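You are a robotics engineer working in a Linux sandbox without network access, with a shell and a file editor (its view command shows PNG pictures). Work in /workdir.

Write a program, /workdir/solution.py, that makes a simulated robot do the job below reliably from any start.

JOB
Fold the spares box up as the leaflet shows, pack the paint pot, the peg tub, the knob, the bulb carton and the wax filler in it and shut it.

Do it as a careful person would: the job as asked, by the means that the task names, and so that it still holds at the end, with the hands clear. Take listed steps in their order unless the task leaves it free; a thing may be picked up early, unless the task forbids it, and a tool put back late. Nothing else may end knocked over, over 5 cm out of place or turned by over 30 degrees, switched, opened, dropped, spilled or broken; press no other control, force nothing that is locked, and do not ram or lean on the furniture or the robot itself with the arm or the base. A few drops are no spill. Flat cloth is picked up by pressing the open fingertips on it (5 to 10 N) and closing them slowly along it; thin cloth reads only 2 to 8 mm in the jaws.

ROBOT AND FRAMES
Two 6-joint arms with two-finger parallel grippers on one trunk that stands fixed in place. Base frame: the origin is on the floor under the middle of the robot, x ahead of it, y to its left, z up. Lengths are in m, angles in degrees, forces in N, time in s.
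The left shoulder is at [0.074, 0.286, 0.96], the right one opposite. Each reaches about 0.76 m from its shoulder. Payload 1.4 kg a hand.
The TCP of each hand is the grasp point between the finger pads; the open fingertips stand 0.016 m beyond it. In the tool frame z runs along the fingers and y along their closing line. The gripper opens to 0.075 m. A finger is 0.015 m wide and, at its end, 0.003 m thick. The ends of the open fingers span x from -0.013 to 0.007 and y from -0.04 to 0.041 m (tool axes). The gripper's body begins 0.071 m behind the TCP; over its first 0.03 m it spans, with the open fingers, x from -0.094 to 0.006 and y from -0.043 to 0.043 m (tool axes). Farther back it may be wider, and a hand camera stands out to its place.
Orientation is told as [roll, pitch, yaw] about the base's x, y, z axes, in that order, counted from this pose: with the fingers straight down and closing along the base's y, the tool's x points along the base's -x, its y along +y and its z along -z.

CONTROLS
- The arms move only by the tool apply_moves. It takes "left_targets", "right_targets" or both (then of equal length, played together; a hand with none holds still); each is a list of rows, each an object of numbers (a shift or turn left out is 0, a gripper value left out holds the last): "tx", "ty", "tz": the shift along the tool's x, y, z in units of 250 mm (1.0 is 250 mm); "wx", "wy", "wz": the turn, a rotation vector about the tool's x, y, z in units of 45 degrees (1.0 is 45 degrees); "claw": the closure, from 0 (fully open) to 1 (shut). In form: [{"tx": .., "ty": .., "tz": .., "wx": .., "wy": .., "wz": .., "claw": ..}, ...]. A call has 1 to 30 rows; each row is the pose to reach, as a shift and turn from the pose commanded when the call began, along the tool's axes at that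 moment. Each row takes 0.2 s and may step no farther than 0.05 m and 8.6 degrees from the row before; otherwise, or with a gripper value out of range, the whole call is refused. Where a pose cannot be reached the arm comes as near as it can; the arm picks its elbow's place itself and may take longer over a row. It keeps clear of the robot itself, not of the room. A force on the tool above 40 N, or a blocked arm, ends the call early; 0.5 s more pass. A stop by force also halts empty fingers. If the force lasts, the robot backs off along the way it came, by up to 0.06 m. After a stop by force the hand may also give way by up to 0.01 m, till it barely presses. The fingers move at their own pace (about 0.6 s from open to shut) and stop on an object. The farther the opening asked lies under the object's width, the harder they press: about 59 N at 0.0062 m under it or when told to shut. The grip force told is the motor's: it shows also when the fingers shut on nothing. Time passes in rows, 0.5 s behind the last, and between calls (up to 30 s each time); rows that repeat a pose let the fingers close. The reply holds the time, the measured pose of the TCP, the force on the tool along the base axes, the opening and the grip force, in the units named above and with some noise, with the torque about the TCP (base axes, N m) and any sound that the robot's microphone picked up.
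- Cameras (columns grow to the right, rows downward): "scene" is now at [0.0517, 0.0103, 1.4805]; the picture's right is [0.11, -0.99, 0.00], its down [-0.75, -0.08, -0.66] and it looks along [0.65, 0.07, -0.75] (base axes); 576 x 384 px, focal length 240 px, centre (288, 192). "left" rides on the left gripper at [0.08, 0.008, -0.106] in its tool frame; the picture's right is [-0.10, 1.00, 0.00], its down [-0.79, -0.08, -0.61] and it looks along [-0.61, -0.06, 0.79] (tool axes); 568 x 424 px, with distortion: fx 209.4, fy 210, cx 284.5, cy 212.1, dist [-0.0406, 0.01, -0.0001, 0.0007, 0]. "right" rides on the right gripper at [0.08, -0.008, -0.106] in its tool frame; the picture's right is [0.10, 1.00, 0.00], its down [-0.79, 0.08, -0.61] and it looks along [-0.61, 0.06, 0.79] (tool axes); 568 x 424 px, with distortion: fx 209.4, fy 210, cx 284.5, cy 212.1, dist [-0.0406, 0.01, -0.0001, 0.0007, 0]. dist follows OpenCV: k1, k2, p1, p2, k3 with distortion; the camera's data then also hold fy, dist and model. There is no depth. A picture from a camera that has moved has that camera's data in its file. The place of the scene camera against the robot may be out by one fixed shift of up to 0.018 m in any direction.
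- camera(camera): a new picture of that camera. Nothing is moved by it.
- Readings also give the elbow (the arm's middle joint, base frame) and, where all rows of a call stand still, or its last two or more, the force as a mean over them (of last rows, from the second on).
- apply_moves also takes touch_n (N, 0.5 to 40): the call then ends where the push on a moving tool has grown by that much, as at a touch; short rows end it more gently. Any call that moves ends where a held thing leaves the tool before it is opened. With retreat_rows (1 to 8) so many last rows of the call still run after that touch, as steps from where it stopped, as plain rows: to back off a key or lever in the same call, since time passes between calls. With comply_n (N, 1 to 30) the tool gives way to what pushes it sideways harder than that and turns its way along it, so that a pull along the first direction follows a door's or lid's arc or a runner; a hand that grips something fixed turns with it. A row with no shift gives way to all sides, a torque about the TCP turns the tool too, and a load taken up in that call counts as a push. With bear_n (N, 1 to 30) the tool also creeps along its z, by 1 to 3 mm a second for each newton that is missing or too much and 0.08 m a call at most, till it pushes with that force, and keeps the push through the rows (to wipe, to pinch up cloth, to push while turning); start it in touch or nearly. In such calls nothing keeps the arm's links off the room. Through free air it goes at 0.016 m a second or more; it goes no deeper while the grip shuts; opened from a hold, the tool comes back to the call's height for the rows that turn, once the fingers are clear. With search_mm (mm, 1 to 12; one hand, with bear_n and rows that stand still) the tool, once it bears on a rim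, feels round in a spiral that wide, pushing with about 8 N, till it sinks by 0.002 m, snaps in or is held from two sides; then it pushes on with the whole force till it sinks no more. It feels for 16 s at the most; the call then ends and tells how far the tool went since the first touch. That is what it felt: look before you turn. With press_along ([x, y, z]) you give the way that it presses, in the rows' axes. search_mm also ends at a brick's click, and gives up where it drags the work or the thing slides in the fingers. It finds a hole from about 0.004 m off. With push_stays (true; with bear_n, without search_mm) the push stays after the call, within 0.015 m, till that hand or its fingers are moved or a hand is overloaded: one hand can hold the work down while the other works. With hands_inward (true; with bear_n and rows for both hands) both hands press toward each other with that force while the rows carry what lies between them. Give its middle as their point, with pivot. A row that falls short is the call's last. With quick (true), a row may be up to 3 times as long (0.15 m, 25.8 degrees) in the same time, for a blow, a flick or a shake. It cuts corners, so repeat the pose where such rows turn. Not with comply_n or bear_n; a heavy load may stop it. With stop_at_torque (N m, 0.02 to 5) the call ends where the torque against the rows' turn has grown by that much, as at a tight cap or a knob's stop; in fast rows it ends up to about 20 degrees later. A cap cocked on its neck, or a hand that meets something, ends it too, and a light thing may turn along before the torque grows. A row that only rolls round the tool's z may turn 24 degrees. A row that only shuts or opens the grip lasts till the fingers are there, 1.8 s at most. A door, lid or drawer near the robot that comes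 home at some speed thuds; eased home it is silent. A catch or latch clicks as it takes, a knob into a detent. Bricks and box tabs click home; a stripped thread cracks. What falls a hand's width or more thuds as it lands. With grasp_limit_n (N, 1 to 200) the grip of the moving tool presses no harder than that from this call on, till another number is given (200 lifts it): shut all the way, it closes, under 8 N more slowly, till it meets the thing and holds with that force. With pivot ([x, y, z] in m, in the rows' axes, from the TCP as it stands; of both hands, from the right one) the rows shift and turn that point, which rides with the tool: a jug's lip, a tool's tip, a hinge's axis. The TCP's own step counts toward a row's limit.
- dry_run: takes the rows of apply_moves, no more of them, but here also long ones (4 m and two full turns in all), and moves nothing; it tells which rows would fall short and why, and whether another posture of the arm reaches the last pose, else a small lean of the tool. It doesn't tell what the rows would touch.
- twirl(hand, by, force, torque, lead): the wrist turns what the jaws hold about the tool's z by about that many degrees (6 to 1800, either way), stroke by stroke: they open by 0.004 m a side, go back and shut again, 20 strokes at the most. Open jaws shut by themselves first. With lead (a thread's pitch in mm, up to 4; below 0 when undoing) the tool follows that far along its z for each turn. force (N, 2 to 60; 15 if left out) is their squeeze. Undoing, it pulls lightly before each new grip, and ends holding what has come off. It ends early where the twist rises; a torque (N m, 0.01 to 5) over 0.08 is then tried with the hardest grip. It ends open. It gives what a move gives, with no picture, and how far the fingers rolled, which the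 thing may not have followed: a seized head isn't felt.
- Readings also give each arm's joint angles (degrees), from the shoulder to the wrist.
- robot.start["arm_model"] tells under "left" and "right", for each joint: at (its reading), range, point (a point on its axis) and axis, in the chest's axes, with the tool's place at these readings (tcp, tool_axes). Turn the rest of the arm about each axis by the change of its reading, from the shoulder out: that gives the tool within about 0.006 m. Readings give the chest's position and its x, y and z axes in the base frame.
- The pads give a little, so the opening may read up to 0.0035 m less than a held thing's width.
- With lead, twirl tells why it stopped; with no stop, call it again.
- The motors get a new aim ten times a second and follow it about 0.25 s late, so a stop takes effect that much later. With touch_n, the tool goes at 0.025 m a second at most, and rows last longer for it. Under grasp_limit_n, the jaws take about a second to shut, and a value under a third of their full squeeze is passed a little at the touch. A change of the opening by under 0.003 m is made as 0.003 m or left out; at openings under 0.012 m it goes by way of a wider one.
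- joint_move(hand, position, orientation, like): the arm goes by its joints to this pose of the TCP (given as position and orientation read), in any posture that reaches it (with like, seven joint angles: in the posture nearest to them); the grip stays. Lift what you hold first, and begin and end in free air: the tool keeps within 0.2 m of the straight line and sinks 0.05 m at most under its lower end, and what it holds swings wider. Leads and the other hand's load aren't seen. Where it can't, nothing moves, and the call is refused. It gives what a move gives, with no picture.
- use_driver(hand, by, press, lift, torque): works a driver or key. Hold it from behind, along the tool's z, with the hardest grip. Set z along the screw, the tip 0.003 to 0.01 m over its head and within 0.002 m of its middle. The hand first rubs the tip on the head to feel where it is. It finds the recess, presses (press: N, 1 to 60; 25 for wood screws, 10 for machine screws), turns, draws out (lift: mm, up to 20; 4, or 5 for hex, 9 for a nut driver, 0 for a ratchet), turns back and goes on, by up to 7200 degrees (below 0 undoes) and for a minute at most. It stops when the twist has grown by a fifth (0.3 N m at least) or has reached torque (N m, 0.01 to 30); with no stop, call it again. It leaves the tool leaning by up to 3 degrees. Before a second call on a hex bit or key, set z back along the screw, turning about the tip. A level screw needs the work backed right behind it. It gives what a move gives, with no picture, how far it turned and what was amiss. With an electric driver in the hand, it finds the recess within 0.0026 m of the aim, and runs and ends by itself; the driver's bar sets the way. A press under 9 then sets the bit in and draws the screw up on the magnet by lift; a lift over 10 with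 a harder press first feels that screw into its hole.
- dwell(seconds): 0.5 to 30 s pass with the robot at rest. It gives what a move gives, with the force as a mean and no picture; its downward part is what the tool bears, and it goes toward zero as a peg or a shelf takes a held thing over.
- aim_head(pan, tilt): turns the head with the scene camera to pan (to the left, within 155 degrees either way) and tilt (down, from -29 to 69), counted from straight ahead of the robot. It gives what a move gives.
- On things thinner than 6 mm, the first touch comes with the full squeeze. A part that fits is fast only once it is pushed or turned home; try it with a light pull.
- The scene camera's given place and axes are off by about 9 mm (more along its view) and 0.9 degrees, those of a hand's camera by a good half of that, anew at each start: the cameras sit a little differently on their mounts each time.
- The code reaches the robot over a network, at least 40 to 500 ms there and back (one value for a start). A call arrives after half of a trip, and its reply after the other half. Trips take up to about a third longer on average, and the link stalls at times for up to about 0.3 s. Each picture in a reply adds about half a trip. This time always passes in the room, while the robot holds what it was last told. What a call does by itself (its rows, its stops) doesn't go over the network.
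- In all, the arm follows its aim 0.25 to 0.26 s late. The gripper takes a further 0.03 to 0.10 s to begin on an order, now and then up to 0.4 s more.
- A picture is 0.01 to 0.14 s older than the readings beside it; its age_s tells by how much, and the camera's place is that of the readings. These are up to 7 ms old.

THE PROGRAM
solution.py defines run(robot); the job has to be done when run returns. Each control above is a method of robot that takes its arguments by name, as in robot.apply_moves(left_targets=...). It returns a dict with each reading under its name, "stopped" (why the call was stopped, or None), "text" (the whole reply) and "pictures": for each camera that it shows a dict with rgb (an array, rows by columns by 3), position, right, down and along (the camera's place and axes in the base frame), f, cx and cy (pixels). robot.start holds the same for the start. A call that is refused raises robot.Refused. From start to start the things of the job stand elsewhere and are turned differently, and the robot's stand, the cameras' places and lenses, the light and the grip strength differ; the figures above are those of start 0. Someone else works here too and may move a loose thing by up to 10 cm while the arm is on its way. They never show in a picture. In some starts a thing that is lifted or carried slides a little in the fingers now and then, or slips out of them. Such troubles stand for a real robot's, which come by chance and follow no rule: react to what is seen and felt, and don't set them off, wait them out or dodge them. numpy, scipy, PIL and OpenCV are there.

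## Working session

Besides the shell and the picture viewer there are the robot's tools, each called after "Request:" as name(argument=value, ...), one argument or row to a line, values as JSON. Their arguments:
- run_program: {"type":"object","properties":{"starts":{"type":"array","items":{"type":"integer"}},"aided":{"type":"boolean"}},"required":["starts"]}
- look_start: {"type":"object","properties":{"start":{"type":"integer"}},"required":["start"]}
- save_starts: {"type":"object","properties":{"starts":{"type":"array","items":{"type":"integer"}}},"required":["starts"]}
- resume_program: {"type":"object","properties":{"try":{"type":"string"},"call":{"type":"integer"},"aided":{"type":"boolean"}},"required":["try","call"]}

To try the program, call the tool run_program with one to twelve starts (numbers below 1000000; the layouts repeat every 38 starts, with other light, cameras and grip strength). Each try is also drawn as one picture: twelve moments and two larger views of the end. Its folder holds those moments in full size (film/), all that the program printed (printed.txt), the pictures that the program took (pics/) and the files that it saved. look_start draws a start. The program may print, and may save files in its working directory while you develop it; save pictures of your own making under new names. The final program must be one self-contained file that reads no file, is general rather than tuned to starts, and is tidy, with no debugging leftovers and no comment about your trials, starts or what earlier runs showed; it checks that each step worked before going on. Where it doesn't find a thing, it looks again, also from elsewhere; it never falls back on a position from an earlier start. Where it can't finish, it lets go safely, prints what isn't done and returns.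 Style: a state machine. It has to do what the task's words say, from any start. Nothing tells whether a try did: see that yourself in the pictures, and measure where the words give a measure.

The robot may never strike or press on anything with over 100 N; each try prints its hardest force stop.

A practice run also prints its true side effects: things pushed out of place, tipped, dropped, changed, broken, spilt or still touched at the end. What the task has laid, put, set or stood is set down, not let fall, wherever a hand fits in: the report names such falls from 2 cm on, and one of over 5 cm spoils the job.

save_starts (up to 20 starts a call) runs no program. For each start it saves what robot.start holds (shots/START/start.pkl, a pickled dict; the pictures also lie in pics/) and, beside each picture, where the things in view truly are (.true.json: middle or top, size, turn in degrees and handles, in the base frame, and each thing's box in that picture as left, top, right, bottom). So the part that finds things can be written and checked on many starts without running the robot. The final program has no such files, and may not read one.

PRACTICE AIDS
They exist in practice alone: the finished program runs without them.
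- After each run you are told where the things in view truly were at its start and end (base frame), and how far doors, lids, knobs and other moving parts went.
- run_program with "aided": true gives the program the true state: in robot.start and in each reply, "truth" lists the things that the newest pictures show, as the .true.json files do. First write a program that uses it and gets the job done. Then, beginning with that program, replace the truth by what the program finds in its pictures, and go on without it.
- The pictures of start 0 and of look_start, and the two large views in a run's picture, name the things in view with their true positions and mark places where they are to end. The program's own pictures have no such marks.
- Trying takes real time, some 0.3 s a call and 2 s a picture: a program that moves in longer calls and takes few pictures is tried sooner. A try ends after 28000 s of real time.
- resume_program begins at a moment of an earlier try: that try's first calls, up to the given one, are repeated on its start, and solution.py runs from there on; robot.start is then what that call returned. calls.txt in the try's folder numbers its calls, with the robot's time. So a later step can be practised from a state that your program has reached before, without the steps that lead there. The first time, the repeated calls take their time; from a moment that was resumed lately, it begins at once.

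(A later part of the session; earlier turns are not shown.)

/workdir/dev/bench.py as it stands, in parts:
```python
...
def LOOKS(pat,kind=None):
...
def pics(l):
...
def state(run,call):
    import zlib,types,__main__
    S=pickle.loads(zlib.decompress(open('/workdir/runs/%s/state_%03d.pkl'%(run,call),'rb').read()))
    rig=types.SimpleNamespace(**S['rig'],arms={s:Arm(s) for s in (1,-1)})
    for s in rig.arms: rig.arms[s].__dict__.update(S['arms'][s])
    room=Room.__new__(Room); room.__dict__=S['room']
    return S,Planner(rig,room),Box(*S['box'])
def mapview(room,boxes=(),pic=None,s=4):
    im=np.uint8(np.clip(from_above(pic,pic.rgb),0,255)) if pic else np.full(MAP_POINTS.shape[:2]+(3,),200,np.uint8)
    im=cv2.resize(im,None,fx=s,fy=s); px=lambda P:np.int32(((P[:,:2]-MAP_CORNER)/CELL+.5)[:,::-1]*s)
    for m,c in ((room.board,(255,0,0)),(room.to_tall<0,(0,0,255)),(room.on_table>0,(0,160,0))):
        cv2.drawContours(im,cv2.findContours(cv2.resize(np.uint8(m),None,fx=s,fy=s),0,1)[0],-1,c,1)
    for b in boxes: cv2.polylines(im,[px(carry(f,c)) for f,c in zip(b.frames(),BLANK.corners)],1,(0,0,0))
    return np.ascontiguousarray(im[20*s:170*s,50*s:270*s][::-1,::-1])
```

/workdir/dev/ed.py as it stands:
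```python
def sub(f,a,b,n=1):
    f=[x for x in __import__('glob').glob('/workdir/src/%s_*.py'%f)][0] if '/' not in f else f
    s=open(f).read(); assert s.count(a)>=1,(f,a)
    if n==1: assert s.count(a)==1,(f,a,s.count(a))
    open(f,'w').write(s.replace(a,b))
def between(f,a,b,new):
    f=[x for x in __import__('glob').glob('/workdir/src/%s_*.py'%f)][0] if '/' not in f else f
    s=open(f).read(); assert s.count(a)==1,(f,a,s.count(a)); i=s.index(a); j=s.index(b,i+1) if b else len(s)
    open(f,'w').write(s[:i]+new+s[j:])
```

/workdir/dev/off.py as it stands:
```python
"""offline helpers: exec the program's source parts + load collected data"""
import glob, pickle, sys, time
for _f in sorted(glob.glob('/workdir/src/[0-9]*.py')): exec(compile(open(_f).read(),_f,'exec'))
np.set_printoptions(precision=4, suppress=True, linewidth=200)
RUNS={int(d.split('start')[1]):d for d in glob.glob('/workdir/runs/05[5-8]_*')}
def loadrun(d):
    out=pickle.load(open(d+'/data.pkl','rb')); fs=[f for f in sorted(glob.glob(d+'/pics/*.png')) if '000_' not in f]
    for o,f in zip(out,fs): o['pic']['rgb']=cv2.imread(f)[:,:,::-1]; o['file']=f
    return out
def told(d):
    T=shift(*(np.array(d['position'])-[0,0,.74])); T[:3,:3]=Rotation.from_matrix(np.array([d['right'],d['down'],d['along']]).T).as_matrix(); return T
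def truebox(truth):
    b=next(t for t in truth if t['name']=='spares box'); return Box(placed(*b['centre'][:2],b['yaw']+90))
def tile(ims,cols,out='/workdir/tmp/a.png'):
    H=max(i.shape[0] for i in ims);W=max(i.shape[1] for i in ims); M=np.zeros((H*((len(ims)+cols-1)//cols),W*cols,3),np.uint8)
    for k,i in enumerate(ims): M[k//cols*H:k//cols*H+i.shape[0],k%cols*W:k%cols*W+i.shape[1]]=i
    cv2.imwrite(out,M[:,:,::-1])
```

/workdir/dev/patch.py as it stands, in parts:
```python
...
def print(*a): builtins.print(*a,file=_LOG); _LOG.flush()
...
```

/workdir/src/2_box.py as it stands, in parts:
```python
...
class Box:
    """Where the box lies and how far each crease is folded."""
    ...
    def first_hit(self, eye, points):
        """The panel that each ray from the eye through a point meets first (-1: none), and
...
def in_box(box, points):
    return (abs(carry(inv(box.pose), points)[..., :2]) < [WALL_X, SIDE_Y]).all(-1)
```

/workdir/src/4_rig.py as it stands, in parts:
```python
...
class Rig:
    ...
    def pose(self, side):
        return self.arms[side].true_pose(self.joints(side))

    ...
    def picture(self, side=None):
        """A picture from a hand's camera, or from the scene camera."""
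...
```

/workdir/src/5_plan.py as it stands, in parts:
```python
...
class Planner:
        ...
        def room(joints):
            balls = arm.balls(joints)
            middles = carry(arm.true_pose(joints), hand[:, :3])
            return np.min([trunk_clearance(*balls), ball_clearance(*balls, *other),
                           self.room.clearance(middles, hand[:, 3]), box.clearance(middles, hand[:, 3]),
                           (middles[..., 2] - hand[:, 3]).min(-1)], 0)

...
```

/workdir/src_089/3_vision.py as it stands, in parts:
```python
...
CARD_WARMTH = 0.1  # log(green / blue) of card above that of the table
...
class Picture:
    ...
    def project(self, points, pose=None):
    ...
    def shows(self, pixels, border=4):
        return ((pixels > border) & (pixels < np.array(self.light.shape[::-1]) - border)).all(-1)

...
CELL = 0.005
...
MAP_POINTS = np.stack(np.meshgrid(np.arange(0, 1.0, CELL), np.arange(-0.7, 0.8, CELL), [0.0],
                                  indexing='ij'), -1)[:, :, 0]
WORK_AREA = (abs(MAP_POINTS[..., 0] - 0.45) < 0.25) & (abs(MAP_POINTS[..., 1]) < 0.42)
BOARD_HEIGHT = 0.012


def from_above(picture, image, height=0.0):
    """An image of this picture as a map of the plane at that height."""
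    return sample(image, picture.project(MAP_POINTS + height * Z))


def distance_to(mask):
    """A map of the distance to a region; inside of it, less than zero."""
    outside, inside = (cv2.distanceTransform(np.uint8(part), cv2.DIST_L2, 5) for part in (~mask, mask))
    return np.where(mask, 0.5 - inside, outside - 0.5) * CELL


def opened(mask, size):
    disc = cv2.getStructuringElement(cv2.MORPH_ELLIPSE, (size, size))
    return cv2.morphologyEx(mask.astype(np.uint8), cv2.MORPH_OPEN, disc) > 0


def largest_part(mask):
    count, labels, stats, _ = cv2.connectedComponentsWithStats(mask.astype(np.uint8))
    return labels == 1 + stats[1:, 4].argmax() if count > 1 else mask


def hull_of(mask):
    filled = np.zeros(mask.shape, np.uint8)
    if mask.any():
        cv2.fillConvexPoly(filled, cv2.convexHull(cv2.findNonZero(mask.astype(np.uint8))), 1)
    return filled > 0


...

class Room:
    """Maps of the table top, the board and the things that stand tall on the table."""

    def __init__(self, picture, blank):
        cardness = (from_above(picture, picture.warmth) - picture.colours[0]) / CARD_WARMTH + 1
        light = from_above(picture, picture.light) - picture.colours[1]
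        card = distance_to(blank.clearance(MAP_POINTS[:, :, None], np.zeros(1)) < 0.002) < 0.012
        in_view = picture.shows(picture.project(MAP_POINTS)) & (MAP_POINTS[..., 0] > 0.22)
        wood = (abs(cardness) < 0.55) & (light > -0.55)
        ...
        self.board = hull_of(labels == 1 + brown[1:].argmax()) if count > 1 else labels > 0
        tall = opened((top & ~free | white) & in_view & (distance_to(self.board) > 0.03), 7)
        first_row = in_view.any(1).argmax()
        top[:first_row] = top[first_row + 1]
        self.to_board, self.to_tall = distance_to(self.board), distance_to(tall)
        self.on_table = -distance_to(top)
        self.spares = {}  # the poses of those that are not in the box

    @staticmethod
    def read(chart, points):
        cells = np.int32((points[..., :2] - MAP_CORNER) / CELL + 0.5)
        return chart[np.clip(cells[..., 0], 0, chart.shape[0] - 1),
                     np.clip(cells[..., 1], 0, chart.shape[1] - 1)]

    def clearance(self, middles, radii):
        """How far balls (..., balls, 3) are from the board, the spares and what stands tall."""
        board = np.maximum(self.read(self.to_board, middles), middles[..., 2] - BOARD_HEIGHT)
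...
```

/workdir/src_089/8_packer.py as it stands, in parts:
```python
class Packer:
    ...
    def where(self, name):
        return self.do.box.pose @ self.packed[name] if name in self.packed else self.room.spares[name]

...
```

```bash
cd /workdir; cat dev/build dev/patch.py; cat dev/bench.py; cat tmp/p1.py; cat dev/ed.py
```

```text
#!/usr/bin/env python3
"""dev/build [final] [key=value ...] [resume=RUN:CALL] [exp=file]"""
import sys,glob,base64
src=''.join(open(f).read() for f in sorted(glob.glob('/workdir/src/[0-9]*.py')))
if sys.argv[1:]!=['final']:
    opt={k:(int(v) if v.lstrip('-').isdigit() else v) for k,v in (a.split('=') for a in sys.argv[1:])}; st=''
    if 'resume' in opt:
        r,c=opt['resume'].split(':'); d=sorted(glob.glob('/workdir/runs/%s*'%r))[0]; c=int(c); import pickle,zlib
        f=max((int(f.split('_')[-1][:-4]),f) for f in glob.glob(d+'/state_*.pkl') if int(f.split('_')[-1][:-4])<=c)[1]; S=pickle.loads(zlib.decompress(open(f,'rb').read()))
        for n,side,C,*_ in pickle.load(open(d+'/moves.pkl','rb')):
            if S['n']<n<=c: S['rig']['commanded'][side]=C
        S['n']=c; st=base64.b64encode(zlib.compress(pickle.dumps(S))).decode(); print(f,S['state'])
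    src+='\nOPT=%r\n'%opt+open('/workdir/dev/patch.py').read()+(open(opt['exp']).read() if 'exp' in opt else '')+'\nSTATE=%r\n'%st
compile(src,'s','exec'); open('/workdir/solution.py','w').write(src)
# ======================= DEV PATCH =======================
import builtins, pickle, time, base64, zlib, traceback
_LOG=open('log.txt','w')
def print(*a): builtins.print(*a,file=_LOG); _LOG.flush()
SHORT={'left side':'LS','right side':'RS','left front ear':'LFE','right front ear':'RFE','left back ear':'LBE','right back ear':'RBE','front wall':'FW','wall top':'WT','inner wall':'IW','back wall':'BW','lid':'LID','lid flap':'TK','left lid wing':'LW','right lid wing':'RW'}
class D: pics=0; n=0; truth={}; G=None; looks=[]; job=None; last={}; t=0
class Proxy:
    def __init__(s,r): s._r=r; s.start=r.start; s.Refused=r.Refused
    def __getattr__(s,k):
        f=getattr(s._r,k)
        def g(**kw):
            D.n+=1; r=f(**kw); D.t=r.get('t',D.t)
            if k=='camera':
                for t in r.get('truth') or []: D.truth[t['name']]=dict(t,call=D.n)
                D.pics+=1; open('piclist.txt','a').write('%d %s\n'%(D.n,kw['camera']))
            else:
                x=[l for l in r['text'].split('\n') if l.strip() and not l.startswith(('left_','right_','chest','head','t:','left joints','right joints','stopped in','stops so far'))]
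                if r.get('stopped') or x: print('  #%d'%D.n,k,r.get('stopped') or '',' / '.join(x)[:260])
            return r
        return g
def true_box(since):
    T={k:v for k,v in D.truth.items() if v['call']>since}
    if 'spares box' not in T: return None,{},0
    b=T['spares box']; A=[(0,0)]; B=[b['centre'][:2]]
    for n,p in (('left side',(0,.1065)),('right side',(0,-.1065)),('front wall',(-.0766,0)),('back wall',(.0766,0))):
        if 'spares box '+n in T: A.append(p); B.append(T['spares box '+n]['pivot'][:2])
    A,B=np.array(A),np.array(B); yaw=b['yaw']+90
    if len(A)>2 and b['tilt']<3:
        a,c=A-A.mean(0),B-B.mean(0); yaw=np.degrees(np.arctan2((a[:,0]*c[:,1]-a[:,1]*c[:,0]).sum(),(a*c).sum()))
    P=placed(0,0,yaw); P[:2,3]=B.mean(0)-P[:2,:2]@A.mean(0)
    return (P if D.G is None else D.G@P),{k[11:]:v['now'] for k,v in T.items() if 'now' in v},b['tilt']
def fp(p): return '(%.3f %.3f %.1f)'%tuple(place_of(p))
def snap(tag='',always=True):
    n=D.n; D.job.rig.robot.camera(camera='scene'); P,A,tilt=true_box(n)
    ch={k:v for k,v in A.items() if abs(v-D.last.get(k,0))>2}; D.last.update(ch)
    mv=P is not None and distance_between(place_of(P),D.last.get('P',np.zeros(3)))>.004
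    if mv: D.last['P']=place_of(P)
    if always or ch or mv: print('  #%d'%D.n,tag,fp(P) if mv else '','tilt %d'%tilt if tilt else '',' '.join('%s=%.0f'%(SHORT[k],v) for k,v in ch.items()))
_pic=Rig.picture
def picture(self,side=None):
    p=_pic(self,side); p.call=D.n; p.index=D.pics-1; p.side=side; return p
Rig.picture=picture
def watch(name):
    f=getattr(Performer,name)
    def g(self,*a,**k):
        before=self.box; n=D.n; pics=[]; op=self.rig.picture; err=None; t0=time.process_time()
        self.rig.picture=lambda side=None:(pics.append(op(side)),pics[-1])[1]
        try: out=f(self,*a,**k)
        except Setback as e: err=e; out=None
        finally: del self.rig.picture
        if not pics:
            if err: raise err
            return out
        P,A,tilt=true_box(pics[0].call-1)
        D.looks.append(dict(kind=name,args=a,before=(before.pose,before.angles),after=(self.box.pose,self.box.angles),truth=(P,A,tilt),hands={s:(self.rig.pose(s),self.rig.gap(s),self.rig.joints(s)) for s in (1,-1)},
            pics=[dict(call=p.call,index=p.index,side=p.side,pose=p.pose,colours=p.colours,f=p.focal[0],fy=p.focal[1],cx=p.centre[0],cy=p.centre[1],dist=p.distortion) for p in pics]))
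        pickle.dump(D.looks,open('looks.pkl','wb'))
        if P is None: print(' %s #%d'%(name,D.n),fp(self.box.pose),' '.join('%s=%.0f'%(SHORT[k],v) for k,v in self.box.angles.items() if k!='floor' and abs(v-before.angles[k])>3),err or '')
        else:
            d=(place_of(self.box.pose)-place_of(P))*[1e3,1e3,1]
            if name=='inspect' or err or abs(d).max()>3 or any(abs(self.box.angles[k]-v)>5 for k,v in A.items()): print(' %s #%d'%(name,D.n),fp(P),'err %.0f %.0f %.1f'%tuple(d),'tilt %d'%tilt if tilt else '',' '.join('%s=%.0f%s'%(SHORT[k],v,'(%+.0f)'%(self.box.angles[k]-v) if abs(self.box.angles[k]-v)>3 else '') for k,v in A.items() if abs(v-D.last.get(k,0))>2 or abs(self.box.angles[k]-v)>5),err or '')
            D.last.update(A); D.last['P']=place_of(P)
            if OPT.get('truth'):
                self.box=Box(P if OPT['truth']>1 or err or abs(d).max()>6 else self.box.pose,before.angles|A); err=None
        if err: raise err
        return out
    setattr(Performer,name,g)
watch('look'); watch('inspect')
def trace(name):
    f=getattr(Performer,name)
    def g(self,side,*a,**k):
        try: return f(self,side,*a,**k)
        finally:
            if OPT.get('snap') and (OPT['snap']==1 or any(w==D.job.task or w in D.job.task for w in OPT['snap'].split(','))):
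                r=self.rig; e=(inv(self.box.pose)@r.pose(side))[:3,3]-(inv(self.box.pose)@r.aim(side))[:3,3]; fr=traceback.extract_stack()[-2]
                snap('%s %s:%d %s lag%s g%.0f F%s'%(name,fr.name[:10],fr.lineno%100,'LR'[side<0],np.int32(np.round(e*1e3)),r.gap(side)*1e3,np.int32(r.reading[r.arms[side].name+'_contact_force'])),norm(e)>.008 and name=='move' or name in('grip','jaws') and .004<r.gap(side)<.02)
    setattr(Performer,name,g)
for _n in ('move','grip','push','jaws'): trace(_n)
_send=Rig.send; D.moves=[]
def send(self,paths,gap=None,**k):
    out=_send(self,paths,gap,**k)
    for side in paths: n=self.arms[side].name; D.moves.append((D.n,side,self.commanded[side],self.read_pose(side),self.reading[n+'_contact_force'],self.reading[n+'_ft_torque']))
    return out
Rig.send=send
def save_state(job,state):
    r=job.rig; S=dict(state=state,n=D.n,G=D.G,rig={k:v for k,v in r.__dict__.items() if k not in('robot','reading','arms','picture')},arms={s:a.__dict__ for s,a in r.arms.items()},room=job.room.__dict__,box=(job.do.box.pose,job.do.box.angles),
        job={k:v for k,v in job.__dict__.items() if k not in('rig','room','planner','do','packer')},packed=job.packer.packed,last=job.packer.last_known)
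    open('state_%03d.pkl'%D.n,'wb').write(zlib.compress(pickle.dumps(S)))
def stage(name):
    f=getattr(Job,name)
    def g(self):
        if name in('position','inspect','fold') or name.startswith(('pack','shut','pick')): save_state(self,name)
        if name in ('fold',): print('== %s #%d t=%.0f'%(self.task,D.n,D.t),fp(self.do.box.pose),*(self.style or {}).values())
        elif name not in('inspect','position'): print('== %s #%d t=%.0f'%(name,D.n,D.t))
        if name=='position' and OPT.get('until') in self.due: return None
        out=f(self)
        if name=='fold' and OPT.get('once'): self.do.inspect(); return None
        if name=='survey':
            P=true_box(0)[0]
            if P is not None: D.G=None; D.G=self.do.box.pose@inv(true_box(0)[0]); print('gauge',fp(D.G))
        return out
    g.__name__=name; setattr(Job,name,g)
for _n in [k for k,v in vars(Job).items() if callable(v) and v.__code__.co_argcount==1]: stage(_n)
_find=Packer.find
def find(self,name,pictures,*a):
    ok=_find(self,name,pictures,*a); t=D.truth.get(name); hand=pictures[0].side
    if t and t['call']>=pictures[0].call and ok and D.G is not None:
        c=carry(D.G,np.array([t['centre']])-[0,0,.74+SPARES[name].height/2])[0]; P=self.where(name); d=(P[:3,3]-c)*1e3
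        y=wrap(place_of(P)[2]-t['yaw']-place_of(D.G)[2],180)*(not SPARES[name].round)
        if len(pictures)>1 or norm(d)>18: print('  find',name,len(pictures),hand,'err %.0f %.0f %.0f, %.0f'%(*d,y),'tilt %d'%t['tilt'] if t['tilt'] else '')
    elif not ok and (hand or t and t['call']>=pictures[0].call): print('  not seen',name,len(pictures),hand,'#%d'%D.n)
    return ok
Packer.find=find
_tr=Packer.transfer
def transfer(self,name,plan):
    v=plan.hold[:3,2]; print('  %s %s room %.0f worth %.0f head %d tilt %.0f %.0f'%(name,'LR'[plan.side<0],plan.room*1e3,plan.worth*1e3,plan.heading,*np.degrees(np.arcsin(v[:2]))),fp(self.where(name)),'->',fp(inv(self.do.box.pose)@plan.goal)); return _tr(self,name,plan)
Packer.transfer=transfer
_ch=Planner.best_place
def best_place(self,step,styles,box):
    r=_ch(self,step,styles,box)
    print('  choose',*getattr(step,'keywords',{}).values(),'room %.0f'%(r[0]*1e3),'(%.3f %.3f %.0f)'%tuple(r[1]),*(r[2] or {}).values())
    return r
Planner.best_place=best_place
MOST_SETBACKS=OPT.get('setbacks',MOST_SETBACKS)
def run(robot):
    try:
        if STATE:
            S=pickle.loads(zlib.decompress(base64.b64decode(STATE))); job=D.job=Job.__new__(Job); r=job.rig=Rig.__new__(Rig); r.robot=Proxy(robot); r.sounds=''; r.__dict__.update(S['rig']); r.arms={s:Arm(s) for s in (1,-1)}
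            for s in r.arms: r.arms[s].__dict__.update(S['arms'][s])
            D.G=S['G']; D.n=S['n']; r.wait(.5); job.room=Room.__new__(Room); job.room.__dict__=S['room']; job.planner=Planner(r,job.room); job.do=Performer(r,job.planner,Box(*S['box'])); job.__dict__.update(S['job']); job.tries['setbacks']=0
            job.packer=Packer(job.do); job.packer.packed=S.get('packed',{}); job.packer.last_known=S['last']
            if not isinstance(job.room.spares,dict): job.room.spares={n:shift(*c[:2],.012) for n,c in zip(SPARES,job.room.spares)}
            if 'experiment' in globals(): save_state(job,S['state']); return experiment(job,job.do,r)
            job.run(getattr(job,OPT.get('state',S['state'])))
        else:
            job=D.job=Job(Proxy(robot)); job.run(job.survey)
    except Exception: print(traceback.format_exc()[-1500:])
    finally: pickle.dump(D.moves,open('moves.pkl','wb')); print('END #%d t=%.0f cpu=%.0f'%(D.n,D.t,time.process_time()))
"""offline looks: LOOKS(run glob, kind) -> list of dicts; pics(l) -> Pictures"""
exec(open('/workdir/dev/off.py').read())
import os
SHORT={'left side':'LS','right side':'RS','left front ear':'LFE','right front ear':'RFE','left back ear':'LBE','right back ear':'RBE','front wall':'FW','wall top':'WT','inner wall':'IW','back wall':'BW','lid':'LID','lid flap':'TK','left lid wing':'LW','right lid wing':'RW'}
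def LOOKS(pat,kind=None):
    out=[]
    for d in sorted(glob.glob('/workdir/runs/'+pat)):
        if not os.path.exists(d+'/looks.pkl'): continue
        n=len(open(d+'/piclist.txt').readlines())
        F=[f for f in sorted(glob.glob(d+'/pics/*.png'),key=lambda f:int(os.path.basename(f).split('_')[0])) if '/000_' not in f][-n:]
        last={}
        for l in pickle.load(open(d+'/looks.pkl','rb')):
            P,A,tilt=l['truth']; last=last|A
            if P is None or tilt>2 or kind and l['kind']!=kind: continue
            l['true']=Box(P,l['before'][1]|A); l['seen']=A; l['name']='%s#%d'%(d.split('/')[-1].replace('start','s'),l['pics'][-1]['call'])
            for p in l['pics']: p['file']=F[p['index']]
            out.append(l)
    return out
def pics(l):
    out=[]
    for p in l['pics']:
        q=Picture(dict(p,rgb=cv2.imread(p['file'])[:,:,::-1]),p['pose']); q.side=p['side']
        if p['side']:
            pose,gap,_=l['hands'][p['side']]
            for way in (1,-1): q.fingers|=q.silhouette(carry(pose,(FINGER_HULL+Y*gap/2)*[1,way,1]))
        out.append(q.set_colours(p['colours']))
    return out
def err(box,l):
    return (place_of(box.pose)-place_of(l['true'].pose))*[1e3,1e3,1],{k:box.angles[k]-v for k,v in l['seen'].items()}
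def errs(box,l,lim=5):
    d,a=err(box,l); return '%.0f %.0f %.1f '%tuple(d)+' '.join('%s=%.0f(%+.0f)'%(SHORT[k],l['seen'][k],v) for k,v in a.items() if abs(v)>lim)
def overlay(p,box,pose,size=520,reach=0.003,lines=True):
    px=p.project(box.edges()[0],pose); c=(px.min(0)+px.max(0))/2; r=np.ptp(px,axis=0).max()/2+8; s=size/2/r
    M=np.array([[s,0,size/2-s*c[0]],[0,s,size/2-s*c[1]]]); im=cv2.warpAffine(np.uint8(np.clip(p.rgb*150/np.exp(p.colours[1]),0,255)),M,(size,size),flags=cv2.INTER_CUBIC)
    m=p.match(box,pose,reach)
    if m is not None and lines:
        for q,f,o,out in zip(p.project(m['points'],pose)*s+M[:,2],m['found'],m['open'],m['outline']):
            cv2.circle(im,tuple(np.int32(q*8)),12,((0,255,0) if out else (0,255,255)) if f else (255,0,0) if o else (0,0,255),-1,cv2.LINE_AA,3)
    return im
def state(run,call):
    import zlib,types,__main__
    S=pickle.loads(zlib.decompress(open('/workdir/runs/%s/state_%03d.pkl'%(run,call),'rb').read()))
    rig=types.SimpleNamespace(**S['rig'],arms={s:Arm(s) for s in (1,-1)})
    for s in rig.arms: rig.arms[s].__dict__.update(S['arms'][s])
    room=Room.__new__(Room); room.__dict__=S['room']
    return S,Planner(rig,room),Box(*S['box'])
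def mapview(room,boxes=(),pic=None,s=4):
    im=np.uint8(np.clip(from_above(pic,pic.rgb),0,255)) if pic else np.full(MAP_POINTS.shape[:2]+(3,),200,np.uint8)
    im=cv2.resize(im,None,fx=s,fy=s); px=lambda P:np.int32(((P[:,:2]-MAP_CORNER)/CELL+.5)[:,::-1]*s)
    for m,c in ((room.board,(255,0,0)),(room.to_tall<0,(0,0,255)),(room.on_table>0,(0,160,0))):
        cv2.drawContours(im,cv2.findContours(cv2.resize(np.uint8(m),None,fx=s,fy=s),0,1)[0],-1,c,1)
    for b in boxes: cv2.polylines(im,[px(carry(f,c)) for f,c in zip(b.frames(),BLANK.corners)],1,(0,0,0))
    return np.ascontiguousarray(im[20*s:170*s,50*s:270*s][::-1,::-1])
exec(open('dev/off.py').read())
import traceback
rooms=pickle.load(open('tmp/rooms.pkl','rb')); errs=pickle.load(open('tmp/errs.pkl','rb'))
AFTER={'left side':{'left side':79},'right side':{'right side':79},'front wall':{'front wall':40},'inner wall':{'front wall':90,'wall top':80,'inner wall':100,'left side':89,'right side':89,'left front ear':90,'right front ear':90},'back wall':{'back wall':42},'lid flap':{'lid flap':68},'packing':{},'lid':{},'left lid wing':{'left lid wing':87},'right lid wing':{'right lid wing':87}}
SH={'left side':'LS','right side':'RS','left front ear':'LFE','right front ear':'RFE','left back ear':'LBE','right back ear':'RBE','front wall':'FW','inner wall':'IW','back wall':'BW','lid flap':'TK','left lid wing':'LW','right lid wing':'RW','packing':'PK','shutting':'LID'}
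class Rg: camera_seats=Rig(type("R",(),dict(start=pickle.load(open("shots/0/start.pkl","rb"))))).camera_seats
def setup(k):
    rig=Rg(); rig.arms={s:Arm(s) for s in (1,-1)}
    for s in (1,-1): rig.arms[s].__dict__=errs[k][s]
    room=Room.__new__(Room); room.__dict__=copy.deepcopy(rooms[k][0]); return Planner(rig,room),Box(rooms[k][1])
def why(pl,box,n,place,style):
    P=placed(*place); r=Rehearsal(box); lines=[]; mv=r.move
    def move(side,poses,*a,**k):
        n0=len(r.moments); mv(side,poses,*a,**k); f=[x for x in traceback.extract_stack() if '6_folds' in x.filename or '5b' in x.filename][-1]; lines.extend(['%s:%d'%(f.name[:8],f.lineno)]*(len(r.moments)-n0))
    r.move=move; TASKS[n].step(r,**style); out=[(pl.box_room(box,P[None])[0],'box')]
    for (side,h,gap,o),ln in zip(r.moments,lines):
        H=(P@h)[None]; O=parked_pose(-side) if o is None else (P@o)[None]; a=pl.arms[side]; j,re=a.reach(H); b=a.balls(j); ob=pl.arms[-side].balls(pl.arms[-side].reach(O)[0]); hand=hand_balls(gap); m=carry(H,hand[:,:3])
        st=np.minimum(j-JOINT_RANGE[0],JOINT_RANGE[1]-j)[0]; t='LR'[side<0]+' '+ln+' '
        out+=[(re[0],t+('j%d'%(st.argmin()+1) if abs(st.min()*METRES_PER_DEGREE-re[0])<1e-6 else 'far')),(trunk_clearance(*b)[0]-.004,t+'trunk'),(ball_clearance(*b,*ob)[0]-.008,t+'arm'),(pl.room.clearance(carry(H,hand[:,:3]),hand[:,3])[0],t+'room'),(np.where(m[...,2]<.008,Room.read(pl.room.on_table,m),1).min(),t+'edge')]
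    out.sort(); seen=[]; 
    for v,t in out:
        if v<out[0][0]+.008 and (t[0],t.split()[-1]) not in [(u[0],u.split()[-1]) for _,u in seen]: seen.append((v,t))
    return '; '.join('%s %d'%(t,round(v*1e3)) for v,t in seen[:4])
def plan(k,steps=99,verbose=False):
    pl,box=setup(k)
    if steps<0:
        box=box.changed(TRAY|{'left back ear':82,'right back ear':82},placed(*pl.choose(lambda do:0,{},box,PLACES)[1])); steps=99
    if 1: job=Job.__new__(Job); job.planner=pl; job.do=Rg(); out='%d: '%k; job.tries=collections.Counter()
    for step in LEAFLET[:steps]:
        job.do.box=box; job.due=[n for n in step if n=='packing' or job.is_due(n)]
        while job.due:
            job.do.box=box; room,place,style,n=job.best_task(pl.best_place); ok=''
            try:
                for it in range(4):
                    if distance_between(place,place_of(box.pose))<.003: break
                    box=box.changed(pose=placed(*pl.slide_holds(box,pl.slide_path(box,place))[-1][-1]))
            except Setback as e: ok='!'+str(e)[:12]
            if verbose>1 or verbose and (room<.012 or ok): out+='\n %s %d %s %s %s %s'%(SH.get(n,n),round(room*1e3),np.int32(place*[100,100,1]),list((style or {}).values()),ok,why(pl,box,n,place,style) if style else '')
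            elif room<.012 or ok: out+='%s %d%s, '%(SH.get(n,n),round(room*1e3),ok)
            r=Rehearsal(box); style and TASKS[n].step(r,**style); box=box.changed(r.box.angles if style else AFTER.get(n,{n:82}),placed(*place)); (job.due.remove(n) if n=='packing' or not style or not job.__setattr__('do',job.do) and not (setattr(job.do,'box',box) or job.is_due(n)) else 0)
            if n=='packing': pl.room.spares={}
    return out
if __name__=='__main__':
    from multiprocessing import Pool
    ks=[int(a) for a in sys.argv[1:] if a.isdigit()] or range(38); st=[int(a[1:]) for a in sys.argv[1:] if a[0]=='s']
    with Pool(2) as p: R=p.starmap(plan,[(k,st[0] if st else 99,sum(a.count('v') for a in sys.argv[1:])) for k in ks],1)
    print('fine:',*[r[:-2] for r in R if r.endswith(': ')]); print('\n'.join(r for r in R if not r.endswith(': ')))
def sub(f,a,b,n=1):
    f=[x for x in __import__('glob').glob('/workdir/src/%s_*.py'%f)][0] if '/' not in f else f
    s=open(f).read(); assert s.count(a)>=1,(f,a)
    if n==1: assert s.count(a)==1,(f,a,s.count(a))
    open(f,'w').write(s.replace(a,b))
def between(f,a,b,new):
    f=[x for x in __import__('glob').glob('/workdir/src/%s_*.py'%f)][0] if '/' not in f else f
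    s=open(f).read(); assert s.count(a)==1,(f,a,s.count(a)); i=s.index(a); j=s.index(b,i+1) if b else len(s)
    open(f,'w').write(s[:i]+new+s[j:])
```

```bash
cd /workdir; cat dev/off.py tmp/b9.py tmp/b8.py tmp/b10.py; ls runs | tail -16; ls runs/089_start45 | head -60 | tr '\n' ' '
```

```text
"""offline helpers: exec the program's source parts + load collected data"""
import glob, pickle, sys, time
for _f in sorted(glob.glob('/workdir/src/[0-9]*.py')): exec(compile(open(_f).read(),_f,'exec'))
np.set_printoptions(precision=4, suppress=True, linewidth=200)
RUNS={int(d.split('start')[1]):d for d in glob.glob('/workdir/runs/05[5-8]_*')}
def loadrun(d):
    out=pickle.load(open(d+'/data.pkl','rb')); fs=[f for f in sorted(glob.glob(d+'/pics/*.png')) if '000_' not in f]
    for o,f in zip(out,fs): o['pic']['rgb']=cv2.imread(f)[:,:,::-1]; o['file']=f
    return out
def told(d):
    T=shift(*(np.array(d['position'])-[0,0,.74])); T[:3,:3]=Rotation.from_matrix(np.array([d['right'],d['down'],d['along']]).T).as_matrix(); return T
def truebox(truth):
    b=next(t for t in truth if t['name']=='spares box'); return Box(placed(*b['centre'][:2],b['yaw']+90))
def tile(ims,cols,out='/workdir/tmp/a.png'):
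    H=max(i.shape[0] for i in ims);W=max(i.shape[1] for i in ims); M=np.zeros((H*((len(ims)+cols-1)//cols),W*cols,3),np.uint8)
    for k,i in enumerate(ims): M[k//cols*H:k//cols*H+i.shape[0],k%cols*W:k%cols*W+i.shape[1]]=i
    cv2.imwrite(out,M[:,:,::-1])
exec(open('dev/bench.py').read())
ims=[]
for d,n in [a.split(':') for a in sys.argv[1:]]:
    Ls=LOOKS(d,'inspect'); k=[l['name'].split('#')[1] for l in Ls].index(n); S,pl,box=state(d,int(sorted(glob.glob('runs/'+d+'/state_0*.pkl'))[0][-7:-4]))
    V=[]
    for l in Ls[k-1:k+1]:
        l['pics']=[p for p in l['pics'] if p['side'] is None][-1:]; V.append(mapview(pl.room,[],pics(l)[0],2))
    lo=int(Ls[k-1]['name'].split('#')[1]); im=V[1].copy(); im[...,0]=V[0][...,0]
    for m in pickle.load(open('runs/'+d+'/moves.pkl','rb')):
        if lo<=m[0]<=int(n) and m[1]==1:
            b,r=pl.arms[1].balls(pl.arms[1].solve(m[3])[0]); c=pl.room.clearance(b[:9],r[:9])
            if c<.06:
                for x,y in zip(b[:9],r[:9]): cv2.circle(im,(int((269.5-(x[1]+.7)/CELL)*2),int((169.5-x[0]/CELL)*2)),int(y/CELL*2),(0,0,0),1)
    cv2.putText(im,d[9:]+'#'+n,(300,20),0,.6,(255,255,0),2); ims.append(im)
tile(ims,3)
exec(open('dev/bench.py').read())
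def one(d):
    Ls=LOOKS(d,'inspect'); S,pl,box=state(d,int(sorted(glob.glob('runs/'+d+'/state_0*.pkl'))[0][-7:-4])); room=pl.room; out=d+': '; last=None
    T=(room.to_tall<0); Bd=room.board
    for l in Ls:
        l['pics']=[p for p in l['pics'] if p['side'] is None][-1:]; p=pics(l)[0]; im=from_above(p,p.light)
        if last is not None:
            hid=from_above(p,np.float32(p.silhouette(l['true'].edges()[0])|p.silhouette(lb.edges()[0])))>0; ch=(abs(im-last)>.25)&~hid
            a,b=(ch&T).sum()/T.sum(),(ch&Bd).sum()/Bd.sum()
            if a>.02 or b>.12: out+='%s T%.2f B%.2f; '%(l['name'].split('#')[1],a,b)
        last=im; lb=l['true']
    return out
if __name__=='__main__':
    from multiprocessing import Pool
    with Pool(2) as p: print('\n'.join(p.map(one,[d[5:] for d in sorted(glob.glob('runs/089_*')+glob.glob('runs/083_*'))])))
exec(open('dev/bench.py').read())
ims=[]
for d,n,goal in (('089_start45',471,(.382,-.083,88)),('089_start53',47,(.401,.05,8)),('089_start74',47,(.475,.184,32))):
    S,pl,box=state(d,n); path=pl.slide_path(box,np.array(goal)); print(d,np.int32(path[::2]*[1e3,1e3,1]).tolist())
    pts=carry(placed(*path.T),box.changed(pose=np.eye(4)).edges()[0]); print(' tall',np.int32(Room.read(pl.room.to_tall,pts).min(1)*1e3),'\n room',np.int32(pl.box_room(box,placed(*path.T))*1e3))
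    l=[l for l in LOOKS(d,'inspect') if l['name'].endswith('#%d'%n)][0]; l['pics']=[p for p in l['pics'] if p['side'] is None][-1:]
    ims.append(mapview(pl.room,[box.changed(pose=placed(*p)) for p in path[::4]],pics(l)[0],3)[:,:440])
tile(ims,3)
086_start12
087_start12
088_start12
089_start40
089_start41
089_start43
089_start45
089_start50
089_start53
089_start61
089_start62
089_start64
089_start68
089_start71
089_start74
090_start43
calls.txt film film.png log.txt looks.pkl moves.pkl piclist.txt pics printed.txt solution.py state_039.pkl state_046.pkl state_085.pkl state_092.pkl state_110.pkl state_117.pkl state_135.pkl state_142.pkl state_163.pkl state_170.pkl state_190.pkl state_197.pkl state_217.pkl state_224.pkl state_244.pkl state_251.pkl state_260.pkl state_267.pkl state_287.pkl state_294.pkl state_305.pkl state_312.pkl state_321.pkl state_328.pkl state_353.pkl state_360.pkl state_369.pkl state_376.pkl state_434.pkl state_441.pkl state_464.pkl state_471.pkl state_481.pkl state_488.pkl state_511.pkl state_518.pkl state_527.pkl state_534.pkl state_557.pkl state_564.pkl state_574.pkl state_581.pkl state_590.pkl state_597.pkl state_607.pkl state_614.pkl state_623.pkl state_630.pkl state_634.pkl state_641.pkl 
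```

View /workdir/start0/pics/000_scene.png

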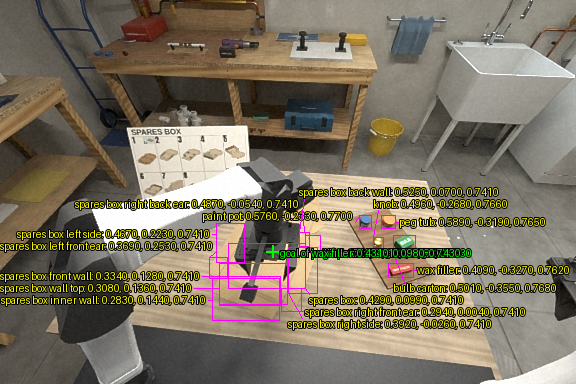

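```bash
cd /workdir; cat > tmp/e1.py <<'EOF'
exec(open('dev/ed.py').read())
between('3','class Room:','    @staticmethod','''def table_looks(picture, box):
    """Maps of what a scene picture shows: bare table, white, brown, and the box."""
    warmth, redness, light = (from_above(picture, image)
                              for image in (picture.warmth, picture.redness, picture.light))
    cardness = (warmth - picture.colours[0]) / CARD_WARMTH + 1
    light, redness = light - picture.colours[1], redness - picture.colours[2]
    in_view = picture.shows(picture.project(MAP_POINTS)) & (MAP_POINTS[..., 0] > VIEW_STARTS)
    on_box = box.first_hit(picture.pose[:3, 3], MAP_POINTS.reshape(-1, 3))[0] >= 0
    return (in_view & (abs(cardness) < 0.55) & (light > -0.55),
            in_view & (cardness < -0.6) & (light > -0.15),
            in_view & (cardness > 0.3) & (redness > 0.04),
            in_view & (distance_to(on_box.reshape(light.shape)) < 0.014))


def parts_with(mask, marks):
    """The connected parts of a mask that hold marks, the one with the most of them first."""
    count, labels = cv2.connectedComponents(mask.astype(np.uint8))
    marked = np.bincount(labels.ravel(), (marks & mask).ravel(), count)
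    return [labels == k for k in np.argsort(-marked) if marked[k] > 40]


class Room:
    """Maps of the table top, the board and the things that stand tall on the table."""

    def __init__(self, picture, blank):
        wood, _, _, card = table_looks(picture, blank)
        free = largest_part(opened(wood | card, 5))
        top = hull_of(opened(free & wood, 5) | in_box(blank, MAP_POINTS))
        first_row = int(VIEW_STARTS / CELL) + 2
        top[:first_row] = top[first_row]
        self.on_table = -distance_to(top)
        self.board, self.tall = np.zeros((2,) + top.shape, bool)
        self.spares = {}  # the poses of those that are not in the box
        self.update(picture, blank)

    def update(self, picture, box):
        """Map the things on the table anew. What the box hides is taken to be as it was."""
        wood, white, brown, hidden = table_looks(picture, box)
        white = np.where(hidden, self.tall, white & (self.on_table > -0.15))
        brown = np.where(hidden, self.board, brown) & (self.on_table > 0)
        bare = largest_part(opened(np.where(hidden, ~self.board & ~self.tall, wood), 5))
        boards = parts_with(opened(brown, 3), brown)
        self.board = hull_of(boards[0]) if boards else self.board
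        self.to_board = distance_to(self.board)
        things = ((self.on_table > 0) & ~bare | white) & (MAP_POINTS[..., 0] > VIEW_STARTS)
        parts = parts_with(opened(things & (self.to_board > 0.03), 7), white)
        self.tall = np.any(parts, 0) if parts else self.tall
        self.to_tall = distance_to(self.tall)

''')
sub('3','BOARD_HEIGHT = 0.012\n','BOARD_HEIGHT = 0.012\nVIEW_STARTS = 0.22  # nearer than this, the beam hides the table from the scene camera\n')
EOF
python3 tmp/e1.py; cat > tmp/c1.py <<'EOF'
exec(open('dev/bench.py').read())
def one(d):
    Ls=LOOKS(d,'inspect'); S,pl,box=state(d,int(sorted(glob.glob('runs/'+d+'/state_0*.pkl'))[0][-7:-4])); room=pl.room; out=d+': '; ims=[]
    T0=room.to_tall<0; B0=room.board; room.tall=T0; lastT,lastB=T0,B0
    for l in Ls:
        l['pics']=[p for p in l['pics'] if p['side'] is None][-1:]; p=pics(l)[0]; b=Box(*l['after'])
        room.update(p,b); near=(MAP_POINTS[...,0]<.85)&(abs(MAP_POINTS[...,1])<.5)
        def ch(a,b): return max(distance_to(b)[a&near].max(initial=0),0)*1e3,max(distance_to(a)[b&near].max(initial=0),0)*1e3
        t,bb=ch(room.tall,lastT),ch(room.board,lastB)
        if max(*t,*bb)>12:
            out+='%s T+%.0f-%.0f B+%.0f-%.0f; '%(l['name'].split('#')[1],*t,*bb); im=mapview(room,[b],p,2); cv2.putText(im,d[9:]+'#'+l['name'].split('#')[1],(300,20),0,.6,(255,255,0),2); ims.append((max(*t,*bb),im))
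        lastT,lastB=room.tall,room.board
    return out,ims
if __name__=='__main__':
    from multiprocessing import Pool
    with Pool(2) as p: R=p.map(one,[d[5:] for d in sorted(glob.glob('runs/'+sys.argv[1]))])
    print('\n'.join(r[0][:400] for r in R)); ims=[max(r[1],key=lambda e:e[0])[1] for r in R if r[1]]
    if ims: tile(ims[:9],3)
EOF
time OMP_NUM_THREADS=1 python3 tmp/c1.py '089_*'
```

```text
089_start40: 47 T+2-2 B+8-41; 739 T+2-2 B+22-2; 
089_start41: 85 T+0-2 B+2-15; 110 T+2-8 B+15-2; 135 T+2-2 B+2-12; 206 T+2-2 B+15-2; 495 T+2-2 B+2-12; 828 T+2-2 B+2-29; 
089_start43: 591 T+2-2 B+2-13; 853 T+0-2 B+13-2; 876 T+2-0 B+2-13; 897 T+448-0 B+2-2; 921 T+0-448 B+2-2; 
089_start45: 46 T+2-2 B+0-18; 488 T+122-83 B+2-2; 518 T+46-29 B+2-0; 534 T+22-2 B+2-2; 597 T+51-89 B+2-4; 630 T+33-8 B+2-2; 641 T+81-39 B+2-0; 678 T+65-67 B+2-2; 695 T+15-2 B+2-2; 844 T+44-2 B+2-0; 930 T+32-37 B+2-0; 
089_start50: 47 T+2-2 B+2-38; 986 T+2-2 B+26-2; 
089_start53: 47 T+2-2 B+2-46; 84 T+12-60 B+4-2; 121 T+2-91 B+2-2; 167 T+2-2 B+2-12; 192 T+2-2 B+8-15; 220 T+2-2 B+15-2; 751 T+2-2 B+30-4; 775 T+2-2 B+8-22; 791 T+2-2 B+11-18; 878 T+2-2 B+11-13; 
089_start61: 232 T+2-2 B+2-13; 500 T+4-18 B+4-2; 516 T+2-12 B+2-2; 
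089_start62: 215 T+2-2 B+0-30; 231 T+2-2 B+29-2; 301 T+2-2 B+2-24; 319 T+2-0 B+26-2; 335 T+0-2 B+2-30; 398 T+2-2 B+30-2; 553 T+2-2 B+2-30; 589 T+2-2 B+30-2; 748 T+478-2 B+2-2; 773 T+2-478 B+2-2; 
089_start64: 726 T+0-18 B+2-2; 818 T+467-0 B+2-2; 863 T+2-467 B+2-2; 
089_start68: 670 T+0-18 B+2-2; 
089_start71: 
089_start74: 47 T+2-0 B+0-30; 84 T+0-22 B+18-8; 121 T+0-18 B+2-2; 279 T+2-2 B+2-18; 306 T+2-2 B+15-2; 349 T+0-2 B+13-0; 365 T+2-2 B+2-19; 541 T+2-2 B+15-2; 572 T+2-2 B+2-13; 869 T+2-2 B+33-4; 
real	0m29.457s
user	0m45.800s
sys	0m5.020s
```

View /workdir/tmp/a.png

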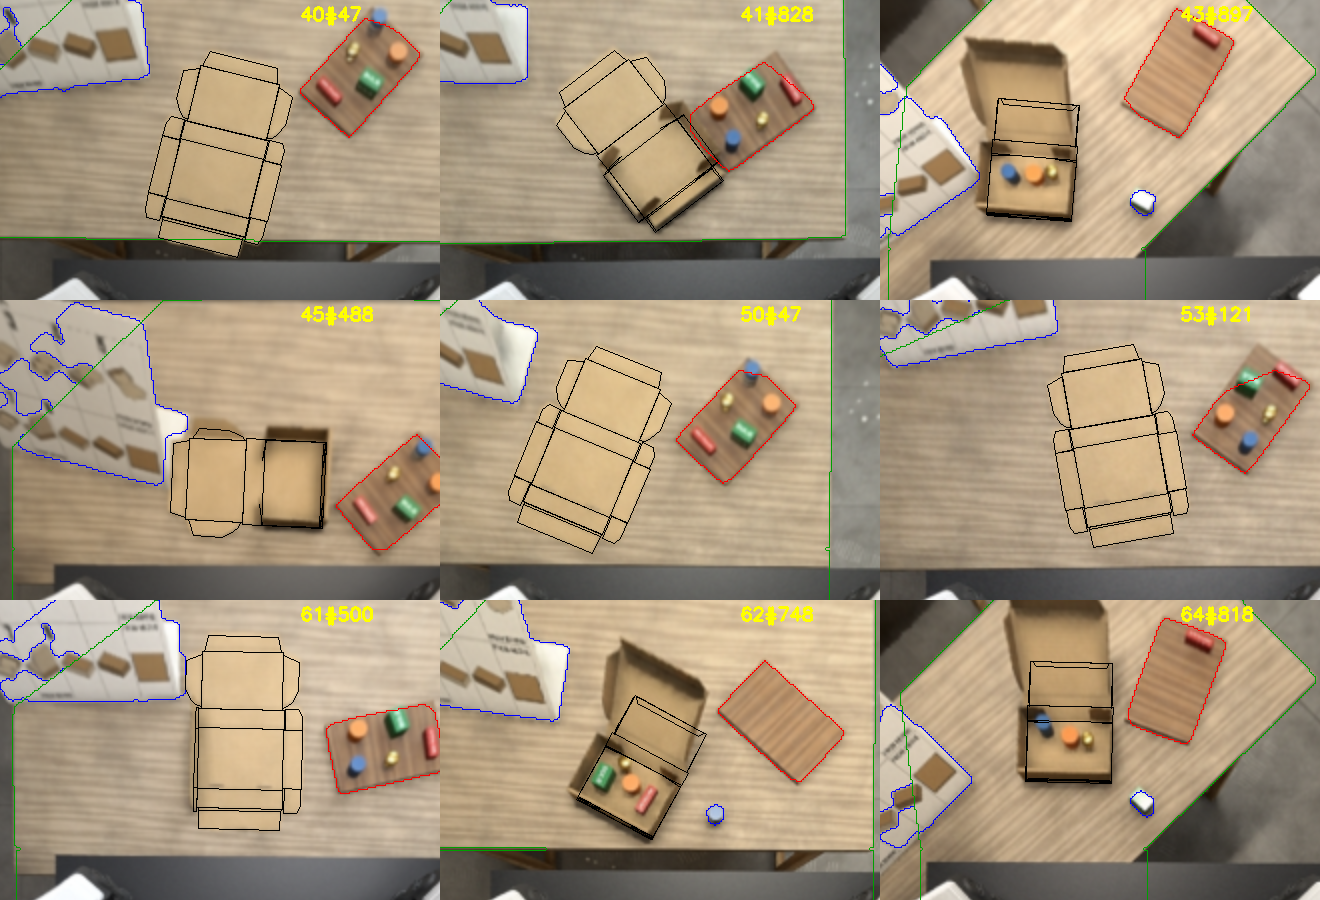

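```bash
cd /workdir; cat > tmp/e1.py <<'EOF'
exec(open('dev/ed.py').read())
between('3','        boards = parts_with(','        self.to_tall = distance_to(self.tall)','''        things = (self.on_table > 0) & ~bare & (MAP_POINTS[..., 0] > VIEW_STARTS)
        boards = parts_with(opened(things, 5), brown)
        self.board = hull_of(boards[0]) if boards else self.board
        self.to_board = distance_to(self.board)
        parts = parts_with(opened((things | white) & (self.to_board > 0.03), 7), white)
        self.tall = np.any(parts, 0) if parts else self.tall
''')
sub('3','if marked[k] > 40]','if marked[k] > 200]')
sub('3','"""The connected parts of a mask that hold marks, the one with the most of them first."""','"""The connected parts of a mask that hold many marks, the one with the most first."""')
EOF
python3 tmp/e1.py; time OMP_NUM_THREADS=1 python3 tmp/c1.py '08[39]_*'
```

```text
083_start12: 
083_start19: 
083_start20: 648 T+0-0 B+2-13; 
083_start30: 280 T+0-0 B+2-12; 
083_start31: 
083_start36: 
089_start40: 497 T+2-2 B+2-12; 739 T+2-2 B+2-29; 
089_start41: 206 T+2-2 B+2-12; 527 T+2-2 B+2-23; 589 T+2-2 B+18-2; 
089_start43: 
089_start45: 488 T+122-83 B+2-0; 518 T+46-29 B+2-2; 534 T+22-2 B+2-0; 597 T+51-89 B+2-2; 630 T+33-8 B+2-2; 641 T+81-39 B+2-2; 678 T+65-67 B+2-2; 695 T+15-2 B+2-2; 828 T+2-2 B+2-15; 844 T+44-2 B+2-2; 930 T+32-37 B+2-2; 
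089_start50: 
089_start53: 84 T+12-60 B+2-2; 121 T+2-91 B+2-2; 274 T+2-2 B+12-2; 751 T+2-2 B+2-26; 
089_start61: 500 T+4-18 B+2-2; 516 T+2-12 B+2-2; 
089_start62: 
089_start64: 726 T+0-18 B+2-2; 
089_start68: 670 T+0-18 B+2-2; 
089_start71: 
089_start74: 84 T+0-22 B+2-2; 121 T+0-18 B+2-2; 349 T+0-2 B+15-2; 845 T+2-2 B+2-13; 
real	0m39.374s
user	1m4.741s
sys	0m6.078s
```

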